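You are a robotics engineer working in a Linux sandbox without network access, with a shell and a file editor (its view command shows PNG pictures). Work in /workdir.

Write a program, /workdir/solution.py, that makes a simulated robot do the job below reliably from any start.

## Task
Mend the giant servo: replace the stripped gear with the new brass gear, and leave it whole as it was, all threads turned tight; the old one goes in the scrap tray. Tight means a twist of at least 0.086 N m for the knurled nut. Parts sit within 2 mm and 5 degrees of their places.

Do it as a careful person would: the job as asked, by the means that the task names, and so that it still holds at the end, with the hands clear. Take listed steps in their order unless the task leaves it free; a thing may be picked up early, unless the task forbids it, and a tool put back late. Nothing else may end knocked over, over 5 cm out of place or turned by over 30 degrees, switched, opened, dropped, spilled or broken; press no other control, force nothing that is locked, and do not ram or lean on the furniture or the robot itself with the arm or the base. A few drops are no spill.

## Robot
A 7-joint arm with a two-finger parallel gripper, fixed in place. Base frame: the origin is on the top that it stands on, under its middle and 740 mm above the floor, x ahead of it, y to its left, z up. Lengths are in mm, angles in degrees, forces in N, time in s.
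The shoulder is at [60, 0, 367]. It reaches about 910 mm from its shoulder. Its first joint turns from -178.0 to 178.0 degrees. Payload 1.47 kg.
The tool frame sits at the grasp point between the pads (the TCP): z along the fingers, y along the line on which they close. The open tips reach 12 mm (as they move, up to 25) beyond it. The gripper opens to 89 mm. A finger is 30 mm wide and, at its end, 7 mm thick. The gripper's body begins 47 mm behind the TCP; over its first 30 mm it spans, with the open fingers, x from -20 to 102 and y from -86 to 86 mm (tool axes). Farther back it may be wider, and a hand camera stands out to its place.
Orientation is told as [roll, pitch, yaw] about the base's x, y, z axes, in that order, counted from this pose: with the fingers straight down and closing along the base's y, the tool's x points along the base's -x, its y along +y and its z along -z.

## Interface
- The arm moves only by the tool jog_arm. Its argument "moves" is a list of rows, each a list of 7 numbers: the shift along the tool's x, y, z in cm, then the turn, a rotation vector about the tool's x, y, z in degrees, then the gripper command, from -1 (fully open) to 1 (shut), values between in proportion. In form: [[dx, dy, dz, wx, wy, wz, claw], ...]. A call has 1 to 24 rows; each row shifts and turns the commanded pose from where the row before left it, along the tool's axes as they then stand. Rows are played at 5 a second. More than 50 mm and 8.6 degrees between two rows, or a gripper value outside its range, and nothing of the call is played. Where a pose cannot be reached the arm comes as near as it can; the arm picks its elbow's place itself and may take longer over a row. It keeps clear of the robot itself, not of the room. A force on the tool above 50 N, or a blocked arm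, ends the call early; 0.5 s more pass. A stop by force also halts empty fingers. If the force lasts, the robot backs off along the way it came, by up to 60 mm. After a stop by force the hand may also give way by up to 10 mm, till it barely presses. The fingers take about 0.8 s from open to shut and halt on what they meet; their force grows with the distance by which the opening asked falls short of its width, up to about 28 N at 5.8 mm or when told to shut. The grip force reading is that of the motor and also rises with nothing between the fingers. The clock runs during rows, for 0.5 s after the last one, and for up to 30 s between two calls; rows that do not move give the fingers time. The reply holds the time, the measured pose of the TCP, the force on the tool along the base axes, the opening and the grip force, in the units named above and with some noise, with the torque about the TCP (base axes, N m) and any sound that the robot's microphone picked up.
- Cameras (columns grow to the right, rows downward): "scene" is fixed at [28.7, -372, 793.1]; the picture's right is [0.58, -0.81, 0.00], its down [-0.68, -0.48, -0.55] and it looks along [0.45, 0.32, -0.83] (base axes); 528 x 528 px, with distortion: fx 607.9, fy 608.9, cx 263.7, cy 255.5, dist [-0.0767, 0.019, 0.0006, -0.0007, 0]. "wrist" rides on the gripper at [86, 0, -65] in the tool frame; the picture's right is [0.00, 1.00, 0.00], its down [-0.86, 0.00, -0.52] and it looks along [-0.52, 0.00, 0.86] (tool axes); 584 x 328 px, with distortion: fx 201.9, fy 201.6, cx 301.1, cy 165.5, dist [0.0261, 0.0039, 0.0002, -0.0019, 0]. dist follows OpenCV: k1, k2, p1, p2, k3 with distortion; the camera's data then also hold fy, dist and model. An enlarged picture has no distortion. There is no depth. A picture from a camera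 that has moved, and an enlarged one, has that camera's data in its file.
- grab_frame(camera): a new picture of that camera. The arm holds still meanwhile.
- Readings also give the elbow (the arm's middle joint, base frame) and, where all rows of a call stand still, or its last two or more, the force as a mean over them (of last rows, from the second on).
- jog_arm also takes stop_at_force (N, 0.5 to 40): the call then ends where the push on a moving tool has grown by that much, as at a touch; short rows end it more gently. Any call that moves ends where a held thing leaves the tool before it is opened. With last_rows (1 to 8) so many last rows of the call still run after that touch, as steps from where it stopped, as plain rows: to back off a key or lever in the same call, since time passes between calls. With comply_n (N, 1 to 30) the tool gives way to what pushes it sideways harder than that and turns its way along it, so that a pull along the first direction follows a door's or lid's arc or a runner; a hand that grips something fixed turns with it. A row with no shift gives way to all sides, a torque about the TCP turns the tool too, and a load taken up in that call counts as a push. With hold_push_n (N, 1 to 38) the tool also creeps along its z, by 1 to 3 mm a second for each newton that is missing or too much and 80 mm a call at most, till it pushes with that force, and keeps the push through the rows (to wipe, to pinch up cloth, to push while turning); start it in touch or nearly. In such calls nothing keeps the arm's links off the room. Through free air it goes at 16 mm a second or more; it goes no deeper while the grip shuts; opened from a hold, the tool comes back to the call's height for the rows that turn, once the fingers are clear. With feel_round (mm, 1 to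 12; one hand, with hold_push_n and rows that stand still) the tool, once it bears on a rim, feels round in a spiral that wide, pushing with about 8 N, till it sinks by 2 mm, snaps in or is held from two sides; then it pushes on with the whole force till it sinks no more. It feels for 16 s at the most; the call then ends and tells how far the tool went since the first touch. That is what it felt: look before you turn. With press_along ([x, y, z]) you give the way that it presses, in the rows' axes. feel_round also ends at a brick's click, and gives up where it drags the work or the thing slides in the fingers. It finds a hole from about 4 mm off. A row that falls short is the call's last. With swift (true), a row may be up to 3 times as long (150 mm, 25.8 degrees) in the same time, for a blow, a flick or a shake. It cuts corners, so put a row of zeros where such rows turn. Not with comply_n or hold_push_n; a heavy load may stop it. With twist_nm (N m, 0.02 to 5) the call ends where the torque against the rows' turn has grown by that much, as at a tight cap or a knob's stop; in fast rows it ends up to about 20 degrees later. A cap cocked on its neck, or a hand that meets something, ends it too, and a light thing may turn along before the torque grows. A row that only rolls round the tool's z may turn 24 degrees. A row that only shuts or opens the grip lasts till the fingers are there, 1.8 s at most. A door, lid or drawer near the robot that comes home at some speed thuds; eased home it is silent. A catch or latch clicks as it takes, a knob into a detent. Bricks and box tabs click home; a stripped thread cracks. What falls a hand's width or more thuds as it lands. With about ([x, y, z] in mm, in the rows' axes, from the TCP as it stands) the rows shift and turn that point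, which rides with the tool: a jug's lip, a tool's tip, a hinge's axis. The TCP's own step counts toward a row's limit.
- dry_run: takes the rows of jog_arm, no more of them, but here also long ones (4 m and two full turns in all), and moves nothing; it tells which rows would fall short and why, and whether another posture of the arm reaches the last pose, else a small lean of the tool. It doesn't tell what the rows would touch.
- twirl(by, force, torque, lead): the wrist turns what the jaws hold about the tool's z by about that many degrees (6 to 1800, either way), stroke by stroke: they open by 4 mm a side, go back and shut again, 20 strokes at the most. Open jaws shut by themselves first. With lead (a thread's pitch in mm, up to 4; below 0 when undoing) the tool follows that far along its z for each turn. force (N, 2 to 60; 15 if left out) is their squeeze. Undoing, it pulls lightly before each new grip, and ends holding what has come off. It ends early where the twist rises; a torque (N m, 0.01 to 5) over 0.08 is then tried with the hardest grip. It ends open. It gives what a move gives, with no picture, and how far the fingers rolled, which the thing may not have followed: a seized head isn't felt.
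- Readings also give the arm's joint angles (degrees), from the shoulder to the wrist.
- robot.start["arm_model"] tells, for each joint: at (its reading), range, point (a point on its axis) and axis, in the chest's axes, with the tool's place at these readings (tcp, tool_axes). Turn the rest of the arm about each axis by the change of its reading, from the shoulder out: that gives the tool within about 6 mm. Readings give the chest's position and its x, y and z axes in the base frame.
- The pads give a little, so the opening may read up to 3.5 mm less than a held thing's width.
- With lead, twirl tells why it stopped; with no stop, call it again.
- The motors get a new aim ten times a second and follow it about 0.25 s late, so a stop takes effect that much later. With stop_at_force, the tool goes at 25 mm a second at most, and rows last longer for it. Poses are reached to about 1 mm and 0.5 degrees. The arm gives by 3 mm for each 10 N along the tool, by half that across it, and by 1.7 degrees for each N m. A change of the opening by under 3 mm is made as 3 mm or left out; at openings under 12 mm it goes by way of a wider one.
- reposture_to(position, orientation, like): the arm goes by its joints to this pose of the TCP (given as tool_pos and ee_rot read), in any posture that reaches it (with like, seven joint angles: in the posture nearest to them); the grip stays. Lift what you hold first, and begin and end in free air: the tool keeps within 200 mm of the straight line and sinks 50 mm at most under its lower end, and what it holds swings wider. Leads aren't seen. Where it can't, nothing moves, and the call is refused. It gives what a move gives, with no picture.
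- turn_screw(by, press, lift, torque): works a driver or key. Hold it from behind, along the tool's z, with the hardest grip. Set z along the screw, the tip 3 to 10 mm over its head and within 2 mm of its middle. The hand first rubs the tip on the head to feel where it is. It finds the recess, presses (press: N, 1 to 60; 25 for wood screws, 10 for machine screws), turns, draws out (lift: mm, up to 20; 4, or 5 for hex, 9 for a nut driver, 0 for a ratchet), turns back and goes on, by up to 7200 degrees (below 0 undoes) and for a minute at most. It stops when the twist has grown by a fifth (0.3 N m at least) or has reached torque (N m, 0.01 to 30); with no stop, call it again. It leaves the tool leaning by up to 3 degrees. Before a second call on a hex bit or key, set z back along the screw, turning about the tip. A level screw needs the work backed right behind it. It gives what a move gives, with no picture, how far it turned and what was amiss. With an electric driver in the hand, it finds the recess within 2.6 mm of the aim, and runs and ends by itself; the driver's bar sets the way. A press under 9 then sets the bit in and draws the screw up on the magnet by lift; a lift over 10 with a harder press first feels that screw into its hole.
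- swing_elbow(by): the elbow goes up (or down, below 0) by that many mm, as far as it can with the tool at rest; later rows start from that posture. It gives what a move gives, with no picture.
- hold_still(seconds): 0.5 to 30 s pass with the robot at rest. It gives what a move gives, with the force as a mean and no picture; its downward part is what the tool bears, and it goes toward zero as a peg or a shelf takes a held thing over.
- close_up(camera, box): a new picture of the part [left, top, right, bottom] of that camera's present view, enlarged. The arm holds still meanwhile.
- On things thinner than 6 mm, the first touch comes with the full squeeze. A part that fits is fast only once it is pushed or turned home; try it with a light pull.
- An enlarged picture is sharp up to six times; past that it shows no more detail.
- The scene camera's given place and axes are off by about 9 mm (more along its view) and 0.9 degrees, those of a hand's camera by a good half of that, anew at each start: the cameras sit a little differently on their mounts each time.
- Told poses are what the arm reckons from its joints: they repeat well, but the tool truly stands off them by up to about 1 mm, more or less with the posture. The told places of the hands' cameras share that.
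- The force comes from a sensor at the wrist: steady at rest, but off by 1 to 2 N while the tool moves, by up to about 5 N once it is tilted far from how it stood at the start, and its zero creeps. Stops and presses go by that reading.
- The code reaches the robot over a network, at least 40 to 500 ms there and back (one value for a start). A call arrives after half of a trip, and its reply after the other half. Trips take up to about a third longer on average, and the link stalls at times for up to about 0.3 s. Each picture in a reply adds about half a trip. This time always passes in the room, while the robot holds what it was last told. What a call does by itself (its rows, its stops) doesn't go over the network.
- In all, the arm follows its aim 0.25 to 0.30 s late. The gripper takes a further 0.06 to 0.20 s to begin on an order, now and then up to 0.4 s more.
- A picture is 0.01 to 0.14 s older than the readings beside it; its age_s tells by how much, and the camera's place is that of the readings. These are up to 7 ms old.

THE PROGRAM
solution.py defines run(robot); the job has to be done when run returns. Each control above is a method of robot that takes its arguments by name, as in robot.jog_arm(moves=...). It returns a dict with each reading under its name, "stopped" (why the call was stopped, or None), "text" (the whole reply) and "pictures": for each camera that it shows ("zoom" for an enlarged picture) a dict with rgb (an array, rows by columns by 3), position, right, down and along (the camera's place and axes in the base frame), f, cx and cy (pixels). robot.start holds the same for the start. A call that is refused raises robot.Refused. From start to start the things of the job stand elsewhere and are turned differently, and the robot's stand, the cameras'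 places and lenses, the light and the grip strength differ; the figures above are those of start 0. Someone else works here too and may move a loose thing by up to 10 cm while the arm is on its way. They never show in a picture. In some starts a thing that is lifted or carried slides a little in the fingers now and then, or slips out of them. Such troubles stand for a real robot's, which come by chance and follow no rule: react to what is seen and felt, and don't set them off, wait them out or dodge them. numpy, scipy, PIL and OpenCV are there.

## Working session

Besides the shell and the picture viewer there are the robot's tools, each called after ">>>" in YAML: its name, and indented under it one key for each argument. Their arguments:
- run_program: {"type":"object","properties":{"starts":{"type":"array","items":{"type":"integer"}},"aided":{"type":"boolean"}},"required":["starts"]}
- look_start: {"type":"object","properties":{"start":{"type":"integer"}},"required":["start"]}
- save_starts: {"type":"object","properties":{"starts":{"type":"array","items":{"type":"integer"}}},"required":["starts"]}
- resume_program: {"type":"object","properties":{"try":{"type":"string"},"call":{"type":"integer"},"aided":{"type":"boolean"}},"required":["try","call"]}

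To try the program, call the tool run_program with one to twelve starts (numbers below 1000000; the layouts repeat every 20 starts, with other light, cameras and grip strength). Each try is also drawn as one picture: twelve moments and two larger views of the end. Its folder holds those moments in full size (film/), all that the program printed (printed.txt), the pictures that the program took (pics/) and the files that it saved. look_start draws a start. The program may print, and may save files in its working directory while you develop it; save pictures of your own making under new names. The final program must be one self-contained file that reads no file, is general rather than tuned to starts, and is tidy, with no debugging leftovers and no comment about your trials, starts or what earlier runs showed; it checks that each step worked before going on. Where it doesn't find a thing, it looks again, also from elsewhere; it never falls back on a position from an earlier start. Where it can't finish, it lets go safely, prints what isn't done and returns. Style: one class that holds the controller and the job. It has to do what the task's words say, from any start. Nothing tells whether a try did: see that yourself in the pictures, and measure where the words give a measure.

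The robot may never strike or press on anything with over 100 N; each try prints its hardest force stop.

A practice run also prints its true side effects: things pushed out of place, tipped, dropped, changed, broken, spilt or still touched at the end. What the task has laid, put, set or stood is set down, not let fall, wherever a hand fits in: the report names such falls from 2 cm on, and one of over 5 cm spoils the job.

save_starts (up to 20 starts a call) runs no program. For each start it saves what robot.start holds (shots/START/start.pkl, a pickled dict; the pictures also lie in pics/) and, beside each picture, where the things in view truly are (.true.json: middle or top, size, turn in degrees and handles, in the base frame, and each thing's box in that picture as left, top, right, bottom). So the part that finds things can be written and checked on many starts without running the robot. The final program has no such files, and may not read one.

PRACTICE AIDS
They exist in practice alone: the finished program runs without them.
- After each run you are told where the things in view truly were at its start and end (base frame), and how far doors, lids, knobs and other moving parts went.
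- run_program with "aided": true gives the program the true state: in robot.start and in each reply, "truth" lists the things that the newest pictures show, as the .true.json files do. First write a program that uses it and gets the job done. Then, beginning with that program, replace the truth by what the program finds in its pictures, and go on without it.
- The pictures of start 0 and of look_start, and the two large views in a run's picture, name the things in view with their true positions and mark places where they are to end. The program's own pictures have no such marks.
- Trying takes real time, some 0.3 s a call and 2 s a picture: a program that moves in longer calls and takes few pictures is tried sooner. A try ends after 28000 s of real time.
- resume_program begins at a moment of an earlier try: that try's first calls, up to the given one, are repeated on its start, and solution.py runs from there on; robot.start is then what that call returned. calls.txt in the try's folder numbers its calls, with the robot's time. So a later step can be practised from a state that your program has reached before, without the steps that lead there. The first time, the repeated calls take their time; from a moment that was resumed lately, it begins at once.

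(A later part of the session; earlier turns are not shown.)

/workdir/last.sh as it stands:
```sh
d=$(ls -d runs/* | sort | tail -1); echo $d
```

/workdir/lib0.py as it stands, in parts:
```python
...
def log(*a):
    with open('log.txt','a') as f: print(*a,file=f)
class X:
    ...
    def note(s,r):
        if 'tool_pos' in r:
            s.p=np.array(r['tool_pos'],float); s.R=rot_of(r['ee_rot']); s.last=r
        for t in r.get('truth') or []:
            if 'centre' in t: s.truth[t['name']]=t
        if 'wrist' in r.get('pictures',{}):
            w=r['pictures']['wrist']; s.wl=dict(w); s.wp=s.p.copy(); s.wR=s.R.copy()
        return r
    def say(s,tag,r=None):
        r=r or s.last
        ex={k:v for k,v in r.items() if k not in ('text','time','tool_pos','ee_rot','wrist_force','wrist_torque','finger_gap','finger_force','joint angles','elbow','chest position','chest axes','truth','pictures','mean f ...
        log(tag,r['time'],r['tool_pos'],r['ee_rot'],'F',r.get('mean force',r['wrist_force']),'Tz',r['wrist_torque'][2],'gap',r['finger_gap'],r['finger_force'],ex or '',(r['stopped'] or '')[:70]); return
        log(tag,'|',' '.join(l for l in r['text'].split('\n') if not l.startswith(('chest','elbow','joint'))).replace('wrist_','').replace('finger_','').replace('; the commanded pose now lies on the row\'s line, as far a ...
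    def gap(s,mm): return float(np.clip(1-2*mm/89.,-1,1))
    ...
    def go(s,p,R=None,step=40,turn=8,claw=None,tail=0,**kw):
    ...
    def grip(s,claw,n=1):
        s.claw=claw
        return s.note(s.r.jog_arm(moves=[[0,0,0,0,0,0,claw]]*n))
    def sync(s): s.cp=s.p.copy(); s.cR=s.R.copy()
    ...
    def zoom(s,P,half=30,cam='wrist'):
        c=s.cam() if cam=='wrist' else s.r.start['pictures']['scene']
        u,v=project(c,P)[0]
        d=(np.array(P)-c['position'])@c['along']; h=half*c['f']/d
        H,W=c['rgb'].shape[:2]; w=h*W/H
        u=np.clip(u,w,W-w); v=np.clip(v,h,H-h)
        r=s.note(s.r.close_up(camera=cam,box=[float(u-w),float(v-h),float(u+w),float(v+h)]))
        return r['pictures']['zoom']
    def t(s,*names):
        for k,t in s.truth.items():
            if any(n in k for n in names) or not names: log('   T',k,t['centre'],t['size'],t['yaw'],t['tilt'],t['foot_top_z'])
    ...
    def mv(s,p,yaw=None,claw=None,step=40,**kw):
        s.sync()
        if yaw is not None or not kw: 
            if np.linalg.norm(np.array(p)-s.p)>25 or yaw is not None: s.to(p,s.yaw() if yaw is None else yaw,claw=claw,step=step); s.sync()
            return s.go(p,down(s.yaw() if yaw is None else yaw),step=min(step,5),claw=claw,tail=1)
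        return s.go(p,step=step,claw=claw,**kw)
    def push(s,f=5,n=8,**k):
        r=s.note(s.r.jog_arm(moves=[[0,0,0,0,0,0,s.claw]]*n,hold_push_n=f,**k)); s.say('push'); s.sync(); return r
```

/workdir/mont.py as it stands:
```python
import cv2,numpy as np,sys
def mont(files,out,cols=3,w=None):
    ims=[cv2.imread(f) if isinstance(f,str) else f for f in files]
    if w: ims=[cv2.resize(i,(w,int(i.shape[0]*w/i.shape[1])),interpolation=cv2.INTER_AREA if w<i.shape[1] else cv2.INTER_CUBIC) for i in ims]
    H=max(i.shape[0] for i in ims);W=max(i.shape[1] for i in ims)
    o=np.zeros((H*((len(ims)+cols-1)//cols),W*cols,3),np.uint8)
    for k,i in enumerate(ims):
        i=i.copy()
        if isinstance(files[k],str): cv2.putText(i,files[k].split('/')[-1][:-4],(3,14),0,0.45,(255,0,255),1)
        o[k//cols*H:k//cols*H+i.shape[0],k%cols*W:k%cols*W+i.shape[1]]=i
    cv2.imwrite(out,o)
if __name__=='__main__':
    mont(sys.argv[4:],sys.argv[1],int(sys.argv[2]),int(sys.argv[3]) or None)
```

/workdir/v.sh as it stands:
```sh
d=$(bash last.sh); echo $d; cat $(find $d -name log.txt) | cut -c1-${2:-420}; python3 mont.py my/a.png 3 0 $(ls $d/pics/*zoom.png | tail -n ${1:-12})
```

```bash
cd /workdir; cat > e3.py <<'E'
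def run(robot):
    x=X(robot); T=x.truth
    def pick(p,w):
        x.mv([p[0],p[1],140],180,claw=x.gap(w+14)); x.mv(p,180); x.say('at'); x.grip(1,3); x.say('grip'); x.go([p[0],p[1],150])
    def let(w):
        x.grip(x.gap(w+12),2); x.go([*x.cp[:2],140]); x.t('outp','cover','horn','nut')
    x.mv([486,-202,120],180,claw=1); x.grip(1); x.mv([486,-202,90],step=2,stop_at_force=3); x.say('top'); x.t('cover')
    for f in (5,10,15,20,25):
        r=x.push(f); x.t('cover')
        if 'heard' in r: break
    x.mv([486,-202,130],180); x.t('cover')
    pick([621,-290,25.5],32); x.t('horn')
    x.mv([463,-201.8,118],180); x.mv([463,-201.8,97],step=2,stop_at_force=3); x.say('ins'); x.t('horn')
    x.push(5,feel_round=2); x.t('horn'); x.push(8); x.t('horn')
    let(32)
    pick([560,-290.7,27],16); x.t('nut')
    x.mv([463.8,-201.5,122],180); x.mv([463.8,-201.5,105],step=2,stop_at_force=3); x.say('ins'); x.t('nut')
    x.mv(x.p,300,claw=x.gap(26)) if 0 else None
    x.grip(x.gap(26),2); x.t('nut')
    z=x.p[2]
    x.mv([463.8,-201.5,z],300); x.say('back')
    for k in range(12):
        x.grip(1,2); x.say('grip')
        r=x.note(robot.jog_arm(moves=[[0,0,0.07*20/360,0,0,20,1]]*14,twist_nm=0.06)); x.say('turn'); x.t('nut'); z=x.p[2]
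        if r['stopped']: break
        x.grip(x.gap(26),1)
        x.note(robot.jog_arm(moves=[[0,0,0,0,0,-20,x.claw]]*14)); x.sync()
    x.zoom(x.p-[0,0,20],22)
E
cat lib0.py e3.py > solution.py
```

```text
(no output)
```

>>> resume_program:
  try: "013_start12"
  call: 181
  aided: true

```text
start 12: the program ran to its end; ended at 583 s after 59 calls; force stops 0; side effects: giant nut is still touched; picture: runs/015_start12/film.png
truly, at the start (base frame, mm): brass gear middle [424.0, -286.0, 8.0], turned -145.0 degrees; round servo horn middle [464.0, -202.0, 78.0], turned 0.0 degrees; gear cover middle [480.0, -202.0, 60.0], turned 0.0 degrees; knurled nut middle [464.0, -202.0, 87.0], turned 0.0 degrees; scrap tray top [480.0, -2.0, 4.0], turned 0.0 degrees; pin board middle [270.0, -192.0, 9.0], turned 0.0 degrees; scrap tray middle [480.0, -2.0, 13.0], turned 0.0 degrees
truly, at the end (base frame, mm): round servo horn middle [464.0, -202.0, 78.0], turned 0.0 degrees; gear cover middle [480.0, -202.0, 60.0], turned 0.0 degrees; knurled nut middle [464.0, -202.0, 88.0], turned -111.0 degrees; stripped gear middle [482.0, -11.0, 12.0], turned -90.0 degrees; scrap tray top [480.0, -2.0, 4.0], turned 0.0 degrees; pin board middle [270.0, -192.0, 9.0], turned 0.0 degrees; scrap tray middle [480.0, -2.0, 13.0], turned 0.0 degrees; small battery light middle [780.0, -182.0, 50.0], turned 98.0 degrees; leaflet middle [511.0, 167.0, 133.0], turned 3.0 degrees
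```

```bash
cd /workdir; bash v.sh 5 200
```

```text
runs/015_start12
top 470.0 [485.6, -202.3, 98.1] [-0.1, 0.1, -179.9] F [0.1, 0.4, 0.3] Tz 0.01 gap 0.0 21.9  stopped in row 14: the force on the tool changed by as much as was ask
   T gear cover [480.0, -202.0, 61.0] [64.0, 33.0, 27.0] 0.0 0 [47.0, 74.0]
push 472.3 [485.7, -202.3, 97.9] [-0.1, -0.1, -179.9] F [-1.88, 0.85, 5.0] Tz 0.0 gap 0.0 21.8  
   T gear cover [480.0, -202.0, 61.0] [64.0, 33.0, 27.0] 0.0 0 [47.0, 74.0]
push 474.7 [485.8, -202.3, 97.7] [0.0, -0.2, -179.9] F [-3.82, 1.4, 9.71] Tz -0.02 gap 0.0 22.2  
   T gear cover [480.0, -202.0, 61.0] [64.0, 33.0, 27.0] 0.0 0 [47.0, 74.0]
push 477.0 [486.2, -202.3, 97.8] [0.0, -0.4, -179.9] F [-5.94, 2.03, 14.76] Tz -0.02 gap 0.0 21.7  
   T gear cover [480.0, -202.0, 61.0] [64.0, 33.0, 27.0] 0.0 0 [47.0, 74.0]
push 479.3 [486.1, -202.2, 96.4] [0.0, -0.5, -179.9] F [-7.8, 2.68, 19.13] Tz -0.03 gap 0.0 22.1 {'heard': 'snap'} 
   T gear cover [480.0, -202.0, 60.0] [64.0, 33.0, 27.0] 0.0 0 [46.0, 73.0]
   T gear cover [480.0, -202.0, 60.0] [64.0, 33.0, 27.0] 0.0 0 [46.0, 73.0]
at 486.9 [621.3, -289.7, 25.6] [0.1, 0.0, 179.9] F [0.1, 0.3, -0.2] Tz 0.0 gap 46.1 0.0  
grip 488.7 [621.3, -289.7, 25.6] [0.1, 0.0, 179.9] F [0.1, 0.23, -0.25] Tz -0.01 gap 31.9 28.2  
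   T round servo horn [621.0, -290.0, 128.0] [32.0, 32.0, 8.0] 0.0 0 [124.0, 133.0]
ins 495.7 [463.4, -201.3, 105.6] [0.2, 0.0, 180.0] F [0.1, 0.5, 0.2] Tz 0.0 gap 31.9 27.6  stopped in row 9: the force on the tool changed by as much as was aske
   T round servo horn [464.0, -202.0, 84.0] [32.0, 32.0, 8.0] 0.0 0 [80.0, 88.0]
push 498.4 [463.8, -201.8, 99.5] [-0.2, 0.1, 179.9] F [-0.53, 0.66, 3.02] Tz 0.0 gap 31.9 27.8 {'the tool went since the first touch': [0.0, -0.4, -5.7]} stopped in row 8: it sank and bears again, or 
   T round servo horn [464.0, -202.0, 78.0] [32.0, 32.0, 8.0] 0.0 0 [74.0, 82.0]
push 500.7 [464.2, -201.7, 99.4] [-0.1, 0.0, 179.9] F [-3.06, 1.58, 7.94] Tz 0.0 gap 31.9 28.0  
   T round servo horn [464.0, -202.0, 78.0] [32.0, 32.0, 8.0] 0.0 1 [74.0, 82.0]
   T output gear [464.0, -202.0, 65.0] [25.0, 24.0, 31.0] 23.0 0 [49.0, 80.0]
   T round servo horn [464.0, -202.0, 78.0] [32.0, 32.0, 8.0] 0.0 0 [74.0, 82.0]
   T gear cover [480.0, -202.0, 60.0] [64.0, 33.0, 27.0] 0.0 0 [46.0, 73.0]
   T knurled nut [560.0, -291.0, 6.0] [16.0, 16.0, 11.0] 112.0 0 [0.0, 11.0]
at 509.2 [560.1, -290.9, 27.5] [0.1, -0.2, 179.9] F [0.2, 0.2, -0.1] Tz 0.01 gap 29.9 0.1  
grip 511.1 [560.1, -290.9, 27.4] [0.1, -0.2, 179.9] F [0.24, 0.3, -0.2] Tz 0.01 gap 14.8 28.3  
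   T knurled nut [559.0, -291.0, 129.0] [16.0, 16.0, 11.0] 113.0 0 [123.0, 134.0]
ins 517.1 [464.7, -201.5, 116.6] [0.0, 0.1, 179.9] F [-0.3, 0.1, -0.2] Tz 0.0 gap 14.8 28.3  stopped in row 5: the force on the tool changed by as much as was aske
   T knurled nut [465.0, -202.0, 95.0] [16.0, 16.0, 11.0] 113.0 0 [89.0, 100.0]
   T knurled nut [464.0, -202.0, 92.0] [16.0, 16.0, 11.0] 113.0 0 [86.0, 97.0]
back 523.8 [464.2, -200.9, 117.7] [-0.2, 0.0, -60.1] F [0.3, 0.3, -0.4] Tz 0.0 gap 26.1 0.0  
grip 525.3 [463.9, -201.2, 117.5] [0.1, -0.2, -60.1] F [0.22, 0.31, -0.08] Tz 0.0 gap 15.9 28.2  
turn 529.7 [463.4, -201.2, 116.5] [-0.1, -0.2, 19.8] F [0.4, 0.4, -0.3] Tz -0.01 gap 15.7 27.7  
   T knurled nut [464.0, -202.0, 91.0] [16.0, 16.0, 11.0] -169.0 0 [86.0, 97.0]
grip 536.4 [463.7, -201.4, 117.2] [0.1, -0.3, -59.9] F [-0.01, 0.14, -0.09] Tz 0.01 gap 14.8 27.7  
turn 540.0 [463.2, -201.2, 116.2] [-0.3, -0.2, 19.8] F [1.0, 0.6, -0.3] Tz -0.02 gap 14.8 27.5  
   T knurled nut [464.0, -202.0, 91.0] [16.0, 16.0, 11.0] -91.0 0 [85.0, 96.0]
grip 547.3 [463.2, -200.8, 116.2] [0.1, -0.2, -60.2] F [0.73, 0.46, -0.35] Tz -0.01 gap 15.7 27.9  
turn 551.7 [463.0, -201.4, 115.4] [-0.3, 0.0, 19.6] F [-0.8, -1.8, -0.2] Tz -0.02 gap 14.8 28.2  
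   T knurled nut [464.0, -202.0, 90.0] [16.0, 16.0, 11.0] -5.0 0 [85.0, 96.0]
grip 558.1 [463.6, -200.9, 116.4] [0.3, -0.3, -60.0] F [-0.43, -0.2, -0.17] Tz 0.0 gap 15.7 27.7  
turn 562.9 [463.3, -201.3, 115.8] [-0.2, 0.0, 19.8] F [-0.4, -2.3, -0.3] Tz -0.01 gap 15.7 28.4  
   T knurled nut [464.0, -202.0, 89.0] [16.0, 16.0, 11.0] 78.0 0 [84.0, 95.0]
grip 569.3 [463.4, -200.7, 116.8] [0.0, -0.3, -59.8] F [-0.22, 0.67, 0.07] Tz 0.01 gap 15.9 27.9  
turn 573.0 [462.6, -201.4, 115.8] [-0.4, -0.1, 19.7] F [-0.2, -2.4, -0.4] Tz 0.0 gap 15.9 27.9  
   T knurled nut [464.0, -202.0, 89.0] [16.0, 16.0, 11.0] 157.0 0 [83.0, 94.0]
grip 579.3 [463.1, -200.9, 116.8] [0.3, -0.2, -60.2] F [0.25, 0.2, -0.34] Tz 0.02 gap 15.9 28.1  
turn 583.0 [463.6, -200.9, 117.9] [-0.3, 0.0, 19.9] F [0.1, -0.4, 1.5] Tz 0.02 gap 0.0 22.3  stopped in row 14: the held thing left the tool; the commanded pose is
   T knurled nut [464.0, -202.0, 88.0] [16.0, 16.0, 11.0] -111.0 0 [83.0, 94.0]
```

```bash
cd /workdir; tail -1 runs/015_start12/calls.txt; cat > e3.py <<'E'
def run(robot):
    x=X(robot); T=x.truth
    x.mv([463.8,-201.5,130]); x.grip(x.gap(28),2)
    x.mv([463.8,-201.5,130],320); x.mv([463.8,-201.5,109],320)
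    x.grip(1,2); x.say('grip')
    r=x.note(robot.jog_arm(moves=[[0,0,0.07*12/360,0,0,12,1]]*24,twist_nm=0.06)); x.say('turn'); x.t('nut')
    if not r['stopped']:
        x.grip(x.gap(28),2); x.mv([463.8,-201.5,109],200); x.mv([463.8,-201.5,109],320); x.grip(1,2)
        r=x.note(robot.jog_arm(moves=[[0,0,0.07*12/360,0,0,12,1]]*24,twist_nm=0.06)); x.say('turn'); x.t('nut')
    for k in range(24):
        r=x.note(robot.jog_arm(moves=[[0,0,0,0,0,2 if k<12 else 6,1]]+[[0,0,0,0,0,0,1]]*2)); x.say('t'); log('      ',T['knurled nut']['yaw'],T['round servo horn']['yaw'])
    x.zoom(x.p-[0,0,20],22)
E
cat lib0.py e3.py > solution.py
```

```text
240 583.2 s close_up
```

>>> resume_program:
  try: "015_start12"
  call: 240
  aided: true

```text
start 12: the program ran to its end; ended at 661 s after 44 calls; force stops 0; side effects: giant nut is still touched; picture: runs/016_start12/film.png
truly, at the start (base frame, mm): brass gear middle [424.0, -286.0, 8.0], turned -145.0 degrees; round servo horn middle [464.0, -202.0, 78.0], turned 0.0 degrees; gear cover middle [480.0, -202.0, 60.0], turned 0.0 degrees; knurled nut middle [464.0, -202.0, 87.0], turned 0.0 degrees; scrap tray top [480.0, -2.0, 4.0], turned 0.0 degrees; pin board middle [270.0, -192.0, 9.0], turned 0.0 degrees; scrap tray middle [480.0, -2.0, 13.0], turned 0.0 degrees
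truly, at the end (base frame, mm): round servo horn middle [464.0, -202.0, 78.0], turned 0.0 degrees; gear cover middle [480.0, -202.0, 60.0], turned 0.0 degrees; knurled nut middle [464.0, -202.0, 87.0], turned 55.0 degrees; stripped gear middle [482.0, -11.0, 12.0], turned -90.0 degrees; scrap tray top [480.0, -2.0, 4.0], turned 0.0 degrees; pin board middle [270.0, -192.0, 9.0], turned 0.0 degrees; scrap tray middle [480.0, -2.0, 13.0], turned 0.0 degrees; small battery light middle [780.0, -182.0, 50.0], turned 98.0 degrees; leaflet middle [511.0, 167.0, 133.0], turned 3.0 degrees
```

```bash
cd /workdir; bash v.sh 5 200 | sed 'N;s/\n       / nut /;P;D'
```

```text
runs/016_start12
grip 601.6 [464.0, -201.6, 108.9] [0.3, -0.4, -40.2] F [0.61, 0.35, -0.36] Tz -0.01 gap 14.8 27.4  
turn 607.9 [463.8, -201.3, 108.0] [0.1, -0.2, 31.9] F [1.0, -0.5, -2.9] Tz 0.0 gap 14.8 27.9  
   T knurled nut [464.0, -202.0, 88.0] [16.0, 16.0, 11.0] -36.0 0 [82.0, 93.0]
turn 628.3 [463.6, -201.8, 108.0] [0.1, -0.4, 100.4] F [-0.8, 1.7, -0.6] Tz -0.03 gap 15.7 27.2  stopped in row 20: the torque grew by the amount asked; the commanded 
   T knurled nut [464.0, -202.0, 87.0] [16.0, 16.0, 11.0] 110.0 0 [82.0, 93.0]
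t 629.7 [463.6, -201.8, 108.0] [0.2, -0.4, 98.3] F [-0.2, 0.68, -0.46] Tz 0.04 gap 15.7 28.4   nut 108.0 0.0
t 631.0 [463.6, -201.9, 108.0] [0.2, -0.4, 96.5] F [-0.2, 0.37, -0.3] Tz 0.02 gap 15.7 28.0   nut 107.0 0.0
t 632.3 [463.5, -201.9, 108.0] [0.0, -0.4, 94.3] F [-0.18, 0.18, -0.36] Tz 0.0 gap 15.7 27.7   nut 105.0 0.0
t 633.7 [463.5, -201.9, 108.0] [0.0, -0.5, 92.6] F [-0.03, 0.21, -0.3] Tz 0.03 gap 15.7 28.2   nut 103.0 0.0
t 635.0 [463.4, -202.0, 108.0] [0.0, -0.5, 90.3] F [0.24, 0.13, -0.28] Tz -0.02 gap 15.7 27.7   nut 103.0 0.0
t 636.4 [463.5, -201.9, 108.0] [0.3, -0.5, 88.2] F [-1.36, -1.41, -0.16] Tz -0.01 gap 15.7 27.6   nut 103.0 0.0
t 637.7 [463.5, -201.7, 108.0] [0.3, -0.6, 86.7] F [-0.5, -0.09, -0.31] Tz 0.0 gap 15.1 27.6   nut 103.0 0.0
t 639.1 [463.5, -201.8, 108.0] [0.3, -0.6, 84.3] F [-0.01, -0.14, -0.33] Tz -0.02 gap 15.1 28.0   nut 103.0 0.0
t 640.4 [463.5, -201.7, 108.0] [0.2, -0.5, 82.6] F [-0.01, 0.11, -0.23] Tz 0.02 gap 14.8 27.5   nut 103.0 0.0
t 641.8 [463.4, -201.7, 107.9] [0.2, -0.5, 80.6] F [0.12, 0.35, -0.25] Tz 0.02 gap 14.8 27.9   nut 101.0 0.0
t 643.1 [463.4, -201.7, 107.9] [0.3, -0.5, 78.5] F [0.15, 0.37, -0.21] Tz 0.01 gap 14.8 28.2   nut 99.0 0.0
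t 644.5 [463.4, -201.7, 107.9] [0.2, -0.5, 76.5] F [0.15, 0.33, -0.18] Tz 0.03 gap 14.8 27.7   nut 98.0 0.0
t 645.8 [463.3, -201.7, 107.9] [0.2, -0.5, 70.7] F [0.14, 0.37, -0.04] Tz 0.07 gap 14.8 28.3   nut 92.0 0.0
t 647.2 [463.3, -201.7, 107.9] [0.2, -0.6, 64.4] F [0.13, 0.25, -0.08] Tz 0.06 gap 14.8 27.6   nut 86.0 0.0
t 648.5 [463.3, -201.6, 107.9] [0.2, -0.3, 58.7] F [0.23, 0.35, -0.24] Tz 0.05 gap 14.8 27.2   nut 82.0 0.0
t 649.9 [463.3, -201.7, 107.8] [0.5, -0.4, 52.5] F [0.11, 0.55, -0.07] Tz 0.11 gap 14.8 28.1   nut 76.0 0.0
t 651.2 [463.3, -201.7, 107.8] [0.5, -0.4, 46.6] F [0.14, 0.56, -0.16] Tz 0.06 gap 14.8 27.7   nut 71.0 0.0
t 652.6 [463.3, -201.6, 107.8] [0.4, -0.3, 40.8] F [0.16, 0.09, -0.13] Tz 0.17 gap 15.1 27.6   nut 66.0 0.0
t 653.9 [463.3, -201.6, 107.8] [0.5, -0.3, 34.7] F [0.23, 0.15, -0.29] Tz 0.09 gap 15.1 27.6   nut 61.0 0.0
t 655.3 [463.2, -201.6, 107.8] [0.5, -0.3, 28.7] F [0.35, 0.23, -0.24] Tz 0.12 gap 15.1 28.6   nut 57.0 0.0
t 656.6 [463.7, -201.5, 107.8] [0.7, -0.1, 22.7] F [0.8, 0.6, -0.44] Tz 0.13 gap 15.7 27.5   nut 56.0 0.0
t 658.0 [463.8, -201.4, 107.8] [0.6, -0.1, 16.7] F [0.92, 0.17, -0.45] Tz 0.12 gap 15.9 27.9   nut 56.0 0.0
t 659.3 [463.6, -201.5, 107.7] [0.5, 0.1, 10.5] F [0.26, 0.31, -0.29] Tz 0.12 gap 15.9 28.2   nut 56.0 0.0
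t 660.7 [463.5, -201.5, 107.7] [0.5, 0.1, 4.6] F [0.05, 0.53, -0.07] Tz 0.04 gap 15.9 28.0   nut 55.0 0.0
```

```bash
cd /workdir; tail -1 runs/016_start12/calls.txt; cat > e3.py <<'E'
def run(robot):
    x=X(robot); T=x.truth
    def tq(n=10):
        v=[x.note(robot.hold_still(seconds=0.5))['wrist_torque'][2] for i in range(n)]
        return round(np.mean(v),3),round(np.std(v),3)
    def rep(tag): 
        t=tq(); log(tag,x.last['ee_rot'][2],t,'gap',x.last['finger_gap'],'nut',T['knurled nut']['yaw'],x.last.get('heard',''))
    for k in range(8):
        x.note(robot.jog_arm(moves=[[0,0,0,0,0,4,1]])); rep('slip')
    x.grip(x.gap(28),2); rep('open')
    x.mv([463.8,-201.5,108],140); x.grip(1,2); rep('regrip')
    for k in range(12):
        x.note(robot.jog_arm(moves=[[0,0,0,0,0,3,1]])); rep('slip')
    x.grip(x.gap(28),2); x.mv([463.8,-201.5,108],200)
    x.note(robot.twirl(by=200,lead=0.7,force=60,torque=0.2)); x.say('twirl'); x.t('nut')
    x.mv([463.8,-201.5,108],140,claw=x.gap(28)); x.grip(1,2); rep('regrip')
    for k in range(8):
        x.note(robot.jog_arm(moves=[[0,0,0,0,0,-4,1]])); rep('undo')
E
cat lib0.py e3.py > solution.py
```

```text
284 660.9 s close_up
```

>>> resume_program:
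  try: "016_start12"
  call: 284
  aided: true

```text
start 12: the program ran to its end; ended at 1105 s after 351 calls; force stops 0; side effects: giant nut is still touched; picture: runs/017_start12/film.png
truly, at the start (base frame, mm): brass gear middle [424.0, -286.0, 8.0], turned -145.0 degrees; round servo horn middle [464.0, -202.0, 78.0], turned 0.0 degrees; gear cover middle [480.0, -202.0, 60.0], turned 0.0 degrees; knurled nut middle [464.0, -202.0, 87.0], turned 0.0 degrees; scrap tray top [480.0, -2.0, 4.0], turned 0.0 degrees; pin board middle [270.0, -192.0, 9.0], turned 0.0 degrees; scrap tray middle [480.0, -2.0, 13.0], turned 0.0 degrees
truly, at the end (base frame, mm): round servo horn middle [464.0, -202.0, 78.0], turned 0.0 degrees; gear cover middle [480.0, -202.0, 60.0], turned 0.0 degrees; knurled nut middle [464.0, -202.0, 87.0], turned 56.0 degrees; stripped gear middle [482.0, -11.0, 12.0], turned -90.0 degrees; scrap tray top [480.0, -2.0, 4.0], turned 0.0 degrees; pin board middle [270.0, -192.0, 9.0], turned 0.0 degrees; scrap tray middle [480.0, -2.0, 13.0], turned 0.0 degrees; small battery light middle [780.0, -182.0, 50.0], turned 98.0 degrees; leaflet middle [511.0, 167.0, 133.0], turned 3.0 degrees
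```

```bash
cd /workdir; bash v.sh 5 300 | sed 's/np.float64//g'
```

```text
runs/017_start12
slip 0.5 ((-0.017), (0.015)) gap 15.7 nut 56.0 
slip -3.6 ((-0.024), (0.021)) gap 15.1 nut 57.0 
slip -7.5 ((-0.025), (0.019)) gap 14.8 nut 58.0 
slip -11.5 ((0.05), (0.017)) gap 14.8 nut 58.0 
slip -15.3 ((0.091), (0.027)) gap 15.1 nut 56.0 
slip -19.3 ((0.075), (0.014)) gap 15.1 nut 55.0 
slip -23.6 ((0.066), (0.014)) gap 15.7 nut 54.0 
slip -27.5 ((0.067), (0.025)) gap 15.7 nut 54.0 
open -27.5 ((0.018), (0.004)) gap 27.5 nut 54.0 
regrip 139.7 ((0.003), (0.005)) gap 15.9 nut 54.0 
slip 137.0 ((-0.012), (0.02)) gap 15.9 nut 54.0 
slip 133.9 ((-0.022), (0.022)) gap 15.7 nut 55.0 
slip 131.1 ((-0.033), (0.029)) gap 15.7 nut 56.0 
slip 127.7 ((-0.023), (0.02)) gap 15.1 nut 57.0 
slip 124.8 ((0.023), (0.015)) gap 14.8 nut 57.0 
slip 121.9 ((0.084), (0.022)) gap 14.8 nut 57.0 
slip 119.0 ((0.088), (0.029)) gap 15.1 nut 55.0 
slip 116.0 ((0.087), (0.012)) gap 15.1 nut 54.0 
slip 112.9 ((0.078), (0.016)) gap 15.7 nut 54.0 
slip 110.2 ((0.082), (0.009)) gap 15.7 nut 53.0 
slip 107.0 ((0.08), (0.015)) gap 15.7 nut 53.0 
slip 104.1 ((0.06), (0.017)) gap 15.9 nut 53.0 
twirl 983.5 [462.7, -201.2, 107.5] [-0.2, 0.4, 162.7] F [0.94, -0.05, -0.39] Tz 0.02 gap 24.1 0.0 {'fingers rolled': 59.0, 'strokes': 2} the twist at the wrist rose to the torque asked for
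   T knurled nut [464.0, -202.0, 87.0] [16.0, 16.0, 11.0] 52.0 0 [82.0, 93.0]
regrip 139.8 ((-0.008), (0.009)) gap 15.9 nut 52.0 
undo 143.9 ((0.001), (0.009)) gap 15.9 nut 52.0 
undo 148.0 ((0.034), (0.013)) gap 15.9 nut 53.0 
undo 151.9 ((0.066), (0.025)) gap 15.7 nut 53.0 
undo 156.0 ((0.063), (0.025)) gap 15.7 nut 53.0 
undo 160.2 ((0.102), (0.017)) gap 15.1 nut 52.0 
undo 163.9 ((0.001), (0.017)) gap 14.8 nut 52.0 
undo 168.0 ((-0.011), (0.018)) gap 14.8 nut 53.0 
undo 172.0 ((-0.028), (0.017)) gap 15.1 nut 56.0 
```

```bash
cd /workdir
cat > tools.py <<'E'
import json,cv2,numpy as np,glob
def load(f):
    f=f[:-4] if f.endswith('.png') else f
    p=json.load(open(f+'.json'))
    for k in ('position','right','down','along','dist'):
        if k in p: p[k]=np.array(p[k],float)
    p['rgb']=cv2.imread(f+'.png')[:,:,::-1].copy(); p['file']=f
    return p
E
cat > v0.py <<'E'
import numpy as np,cv2
from scipy.spatial.transform import Rotation as Rot
from scipy.optimize import least_squares
from tools import *
def mk(p,fix=np.zeros(6)):
    A=np.stack([p['right'],p['down'],p['along']],1); u,_,vt=np.linalg.svd(A); A=u@vt
    return dict(rgb=p['rgb'],pos=p['position']+A@fix[:3],axes=A@Rot.from_rotvec(fix[3:],degrees=True).as_matrix(),f=np.array([p['f'],p.get('fy',p['f'])]),c=np.array([p['cx'],p['cy']]),dist=p.get('dist'))
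def proj(v,P):
    q=(np.asarray(P,float)-v['pos'])@v['axes']; x=q[...,0]/q[...,2];y=q[...,1]/q[...,2]
    return np.stack([x,y],-1)*v['f']+v['c']
def onplane(v,uv,z):
    n=(np.asarray(uv,float)-v['c'])/v['f']; d=np.concatenate([n,np.ones(n.shape[:-1]+(1,))],-1)@v['axes'].T
    return v['pos']+d*((z-v['pos'][2])/d[...,2])[...,None]
def rect(v,c,half,res,z):
    a=np.arange(-half,half+1e-6,res); X,Y=np.meshgrid(c[0]+a,c[1]-a)
    uv=proj(v,np.stack([X,Y,np.full_like(X,z)],-1)).astype(np.float32)
    return cv2.remap(v['rgb'],uv[...,0],uv[...,1],cv2.INTER_CUBIC)
def holes(rgb):
    im=cv2.GaussianBlur(rgb.astype(np.float32),(0,0),0.8); R,G,B=im.transpose(2,0,1)
    red=((R>1.5*G+8)&(R>1.3*B+8)).astype(np.uint8)
    k=cv2.getStructuringElement(cv2.MORPH_ELLIPSE,(25,25))
    bg=cv2.morphologyEx(R,cv2.MORPH_CLOSE,k); dark=1-R/np.maximum(bg,1)
    n,lab,st,cen=cv2.connectedComponentsWithStats((dark>0.3).astype(np.uint8)); out=[]
    for i in range(1,n):
        if not 6<st[i,4]<400: continue
        m=(lab==i).astype(np.uint8); ring=cv2.dilate(m,np.ones((7,7)))-cv2.dilate(m,np.ones((3,3)))
        if red[ring>0].mean()>0.9 and st[i,4]>0.6*st[i,2]*st[i,3]: out.append(cen[i])
    return np.array(out)
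if __name__=='__main__':
    fs=[f'runs/004_start12/pics/{k:03d}_zoom' for k in (2,4,8,10,11)]+[f'runs/007_start12/pics/{k:03d}_zoom' for k in (29,38,41,46,57,67,71,72)]
    ps=[load(f) for f in fs]; obs=[]
    for p in ps:
        v=mk(p); uv=holes(p['rgb']); P=onplane(v,uv,82)[:,:2]
        r=least_squares(lambda q:np.linalg.norm(P-q[:2],axis=1)-q[2],[464,-202,12.5],loss='soft_l1',f_scale=.2)
        ok=abs(r.fun)<.6; ang=np.degrees(np.arctan2(*(P-r.x[:2]).T[::-1]))
        print(p['file'][-12:],len(uv),ok.sum(),r.x.round(2)); obs.append((p,uv[ok],np.round(ang[ok]/30)*30))
    def res(q):
        o=[]
        for p,uv,a in obs:
            a=np.radians(a+q[8]); P=np.stack([q[6]+q[9]*np.cos(a),q[7]+q[9]*np.sin(a),82+0*a],1)
            o.append((onplane(mk(p,q[:6]),uv,82)-P)[:,:2])
        return o
    r=least_squares(lambda q:np.concatenate(res(q)).ravel(),[0]*6+[464,-202,0,12.5],loss='soft_l1',f_scale=.15)
    print(r.x.round(3))
    for o in res(r.x): print(o.mean(0).round(2),o.std(0).round(3))
    np.save('my/fix12.npy',r.x)
E
python3 v0.py
```

```text
ics/002_zoom 9 9 [ 454.77 -207.8    12.29]
ics/004_zoom 9 9 [ 454.96 -207.28   12.23]
ics/008_zoom 10 9 [ 468.25 -210.02   12.23]
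ics/010_zoom 8 8 [ 468.93 -211.66   12.17]
ics/011_zoom 9 9 [ 468.87 -211.66   12.15]
ics/029_zoom 12 12 [ 454.25 -206.06   12.26]
ics/038_zoom 12 12 [ 455.41 -207.35   12.29]
ics/041_zoom 12 12 [ 458.36 -209.82   12.34]
ics/046_zoom 11 11 [ 456.44 -196.71   12.32]
ics/057_zoom 12 12 [ 456.15 -196.7    12.37]
ics/067_zoom 12 12 [ 456.12 -196.77   12.37]
ics/071_zoom 12 12 [ 458.17 -210.13   12.3 ]
ics/072_zoom 12 12 [ 458.16 -210.24   12.29]
[   3.191    4.454    2.85    -0.777    0.667   -0.656  463.237 -202.683
    0.675   12.459]
[-0.58 -0.07] [0.052 0.064]
[-0.84  0.23] [0.168 0.087]
[0.12 0.05] [0.079 0.046]
[-0.04 -0.07] [0.079 0.043]
[-0.12  0.01] [0.069 0.02 ]
[-0.58  0.18] [0.049 0.047]
[-0.19  0.25] [0.023 0.033]
[0.9  0.08] [0.066 0.026]
[0.05 0.11] [0.011 0.052]
[ 0.05 -0.12] [0.026 0.042]
[-0.03 -0.13] [0.019 0.038]
[ 0.76 -0.18] [0.06  0.024]
[ 0.75 -0.28] [0.056 0.029]
```

```bash
cd /workdir; cat > g1.py <<'E'
from v0 import *
from mont import mont
fix=np.load('my/fix12.npy')[:6]
def show(f,c,z,half=16,res=0.0625,rs=()):
    v=mk(load(f),fix); im=rect(v,c,half,res,z)[:,:,::-1].copy()
    im=(255*(im/255.)**0.75).astype(np.uint8)
    h=int(half/res)
    for k in range(-int(half),int(half)+1):
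        L=8 if k%5 else 16
        cv2.line(im,(h+int(k/res),0),(h+int(k/res),L),(0,255,0),1); cv2.line(im,(0,h+int(k/res)),(L,h+int(k/res)),(0,255,0),1)
    cv2.drawMarker(im,(h,h),(0,255,0),0,8)
    for r in rs: cv2.circle(im,(h,h),int(round(r/res)),(255,0,255),1)
    cv2.putText(im,f'{f[-8:]} z={z}',(20,500),0,.5,(0,255,0))
    return im
if __name__=='__main__':
    R='runs/009_start12/pics/'
    ims=[show(R+'155_zoom',(424,-286),16),show(R+'155_zoom',(424,-286),10),show(R+'122_zoom',(480.5,-202),65),show(R+'122_zoom',(480.5,-202),59),
     show(R+'118_zoom',(621,-202),31),show(R+'118_zoom',(621,-202),16),show(R+'144_zoom',(496,-202),54),show('runs/004_start12/pics/004_zoom',(464,-202),93)]
    mont(ims,'my/a.png',4)
E
python3 g1.py
```

```text
(no output)
```

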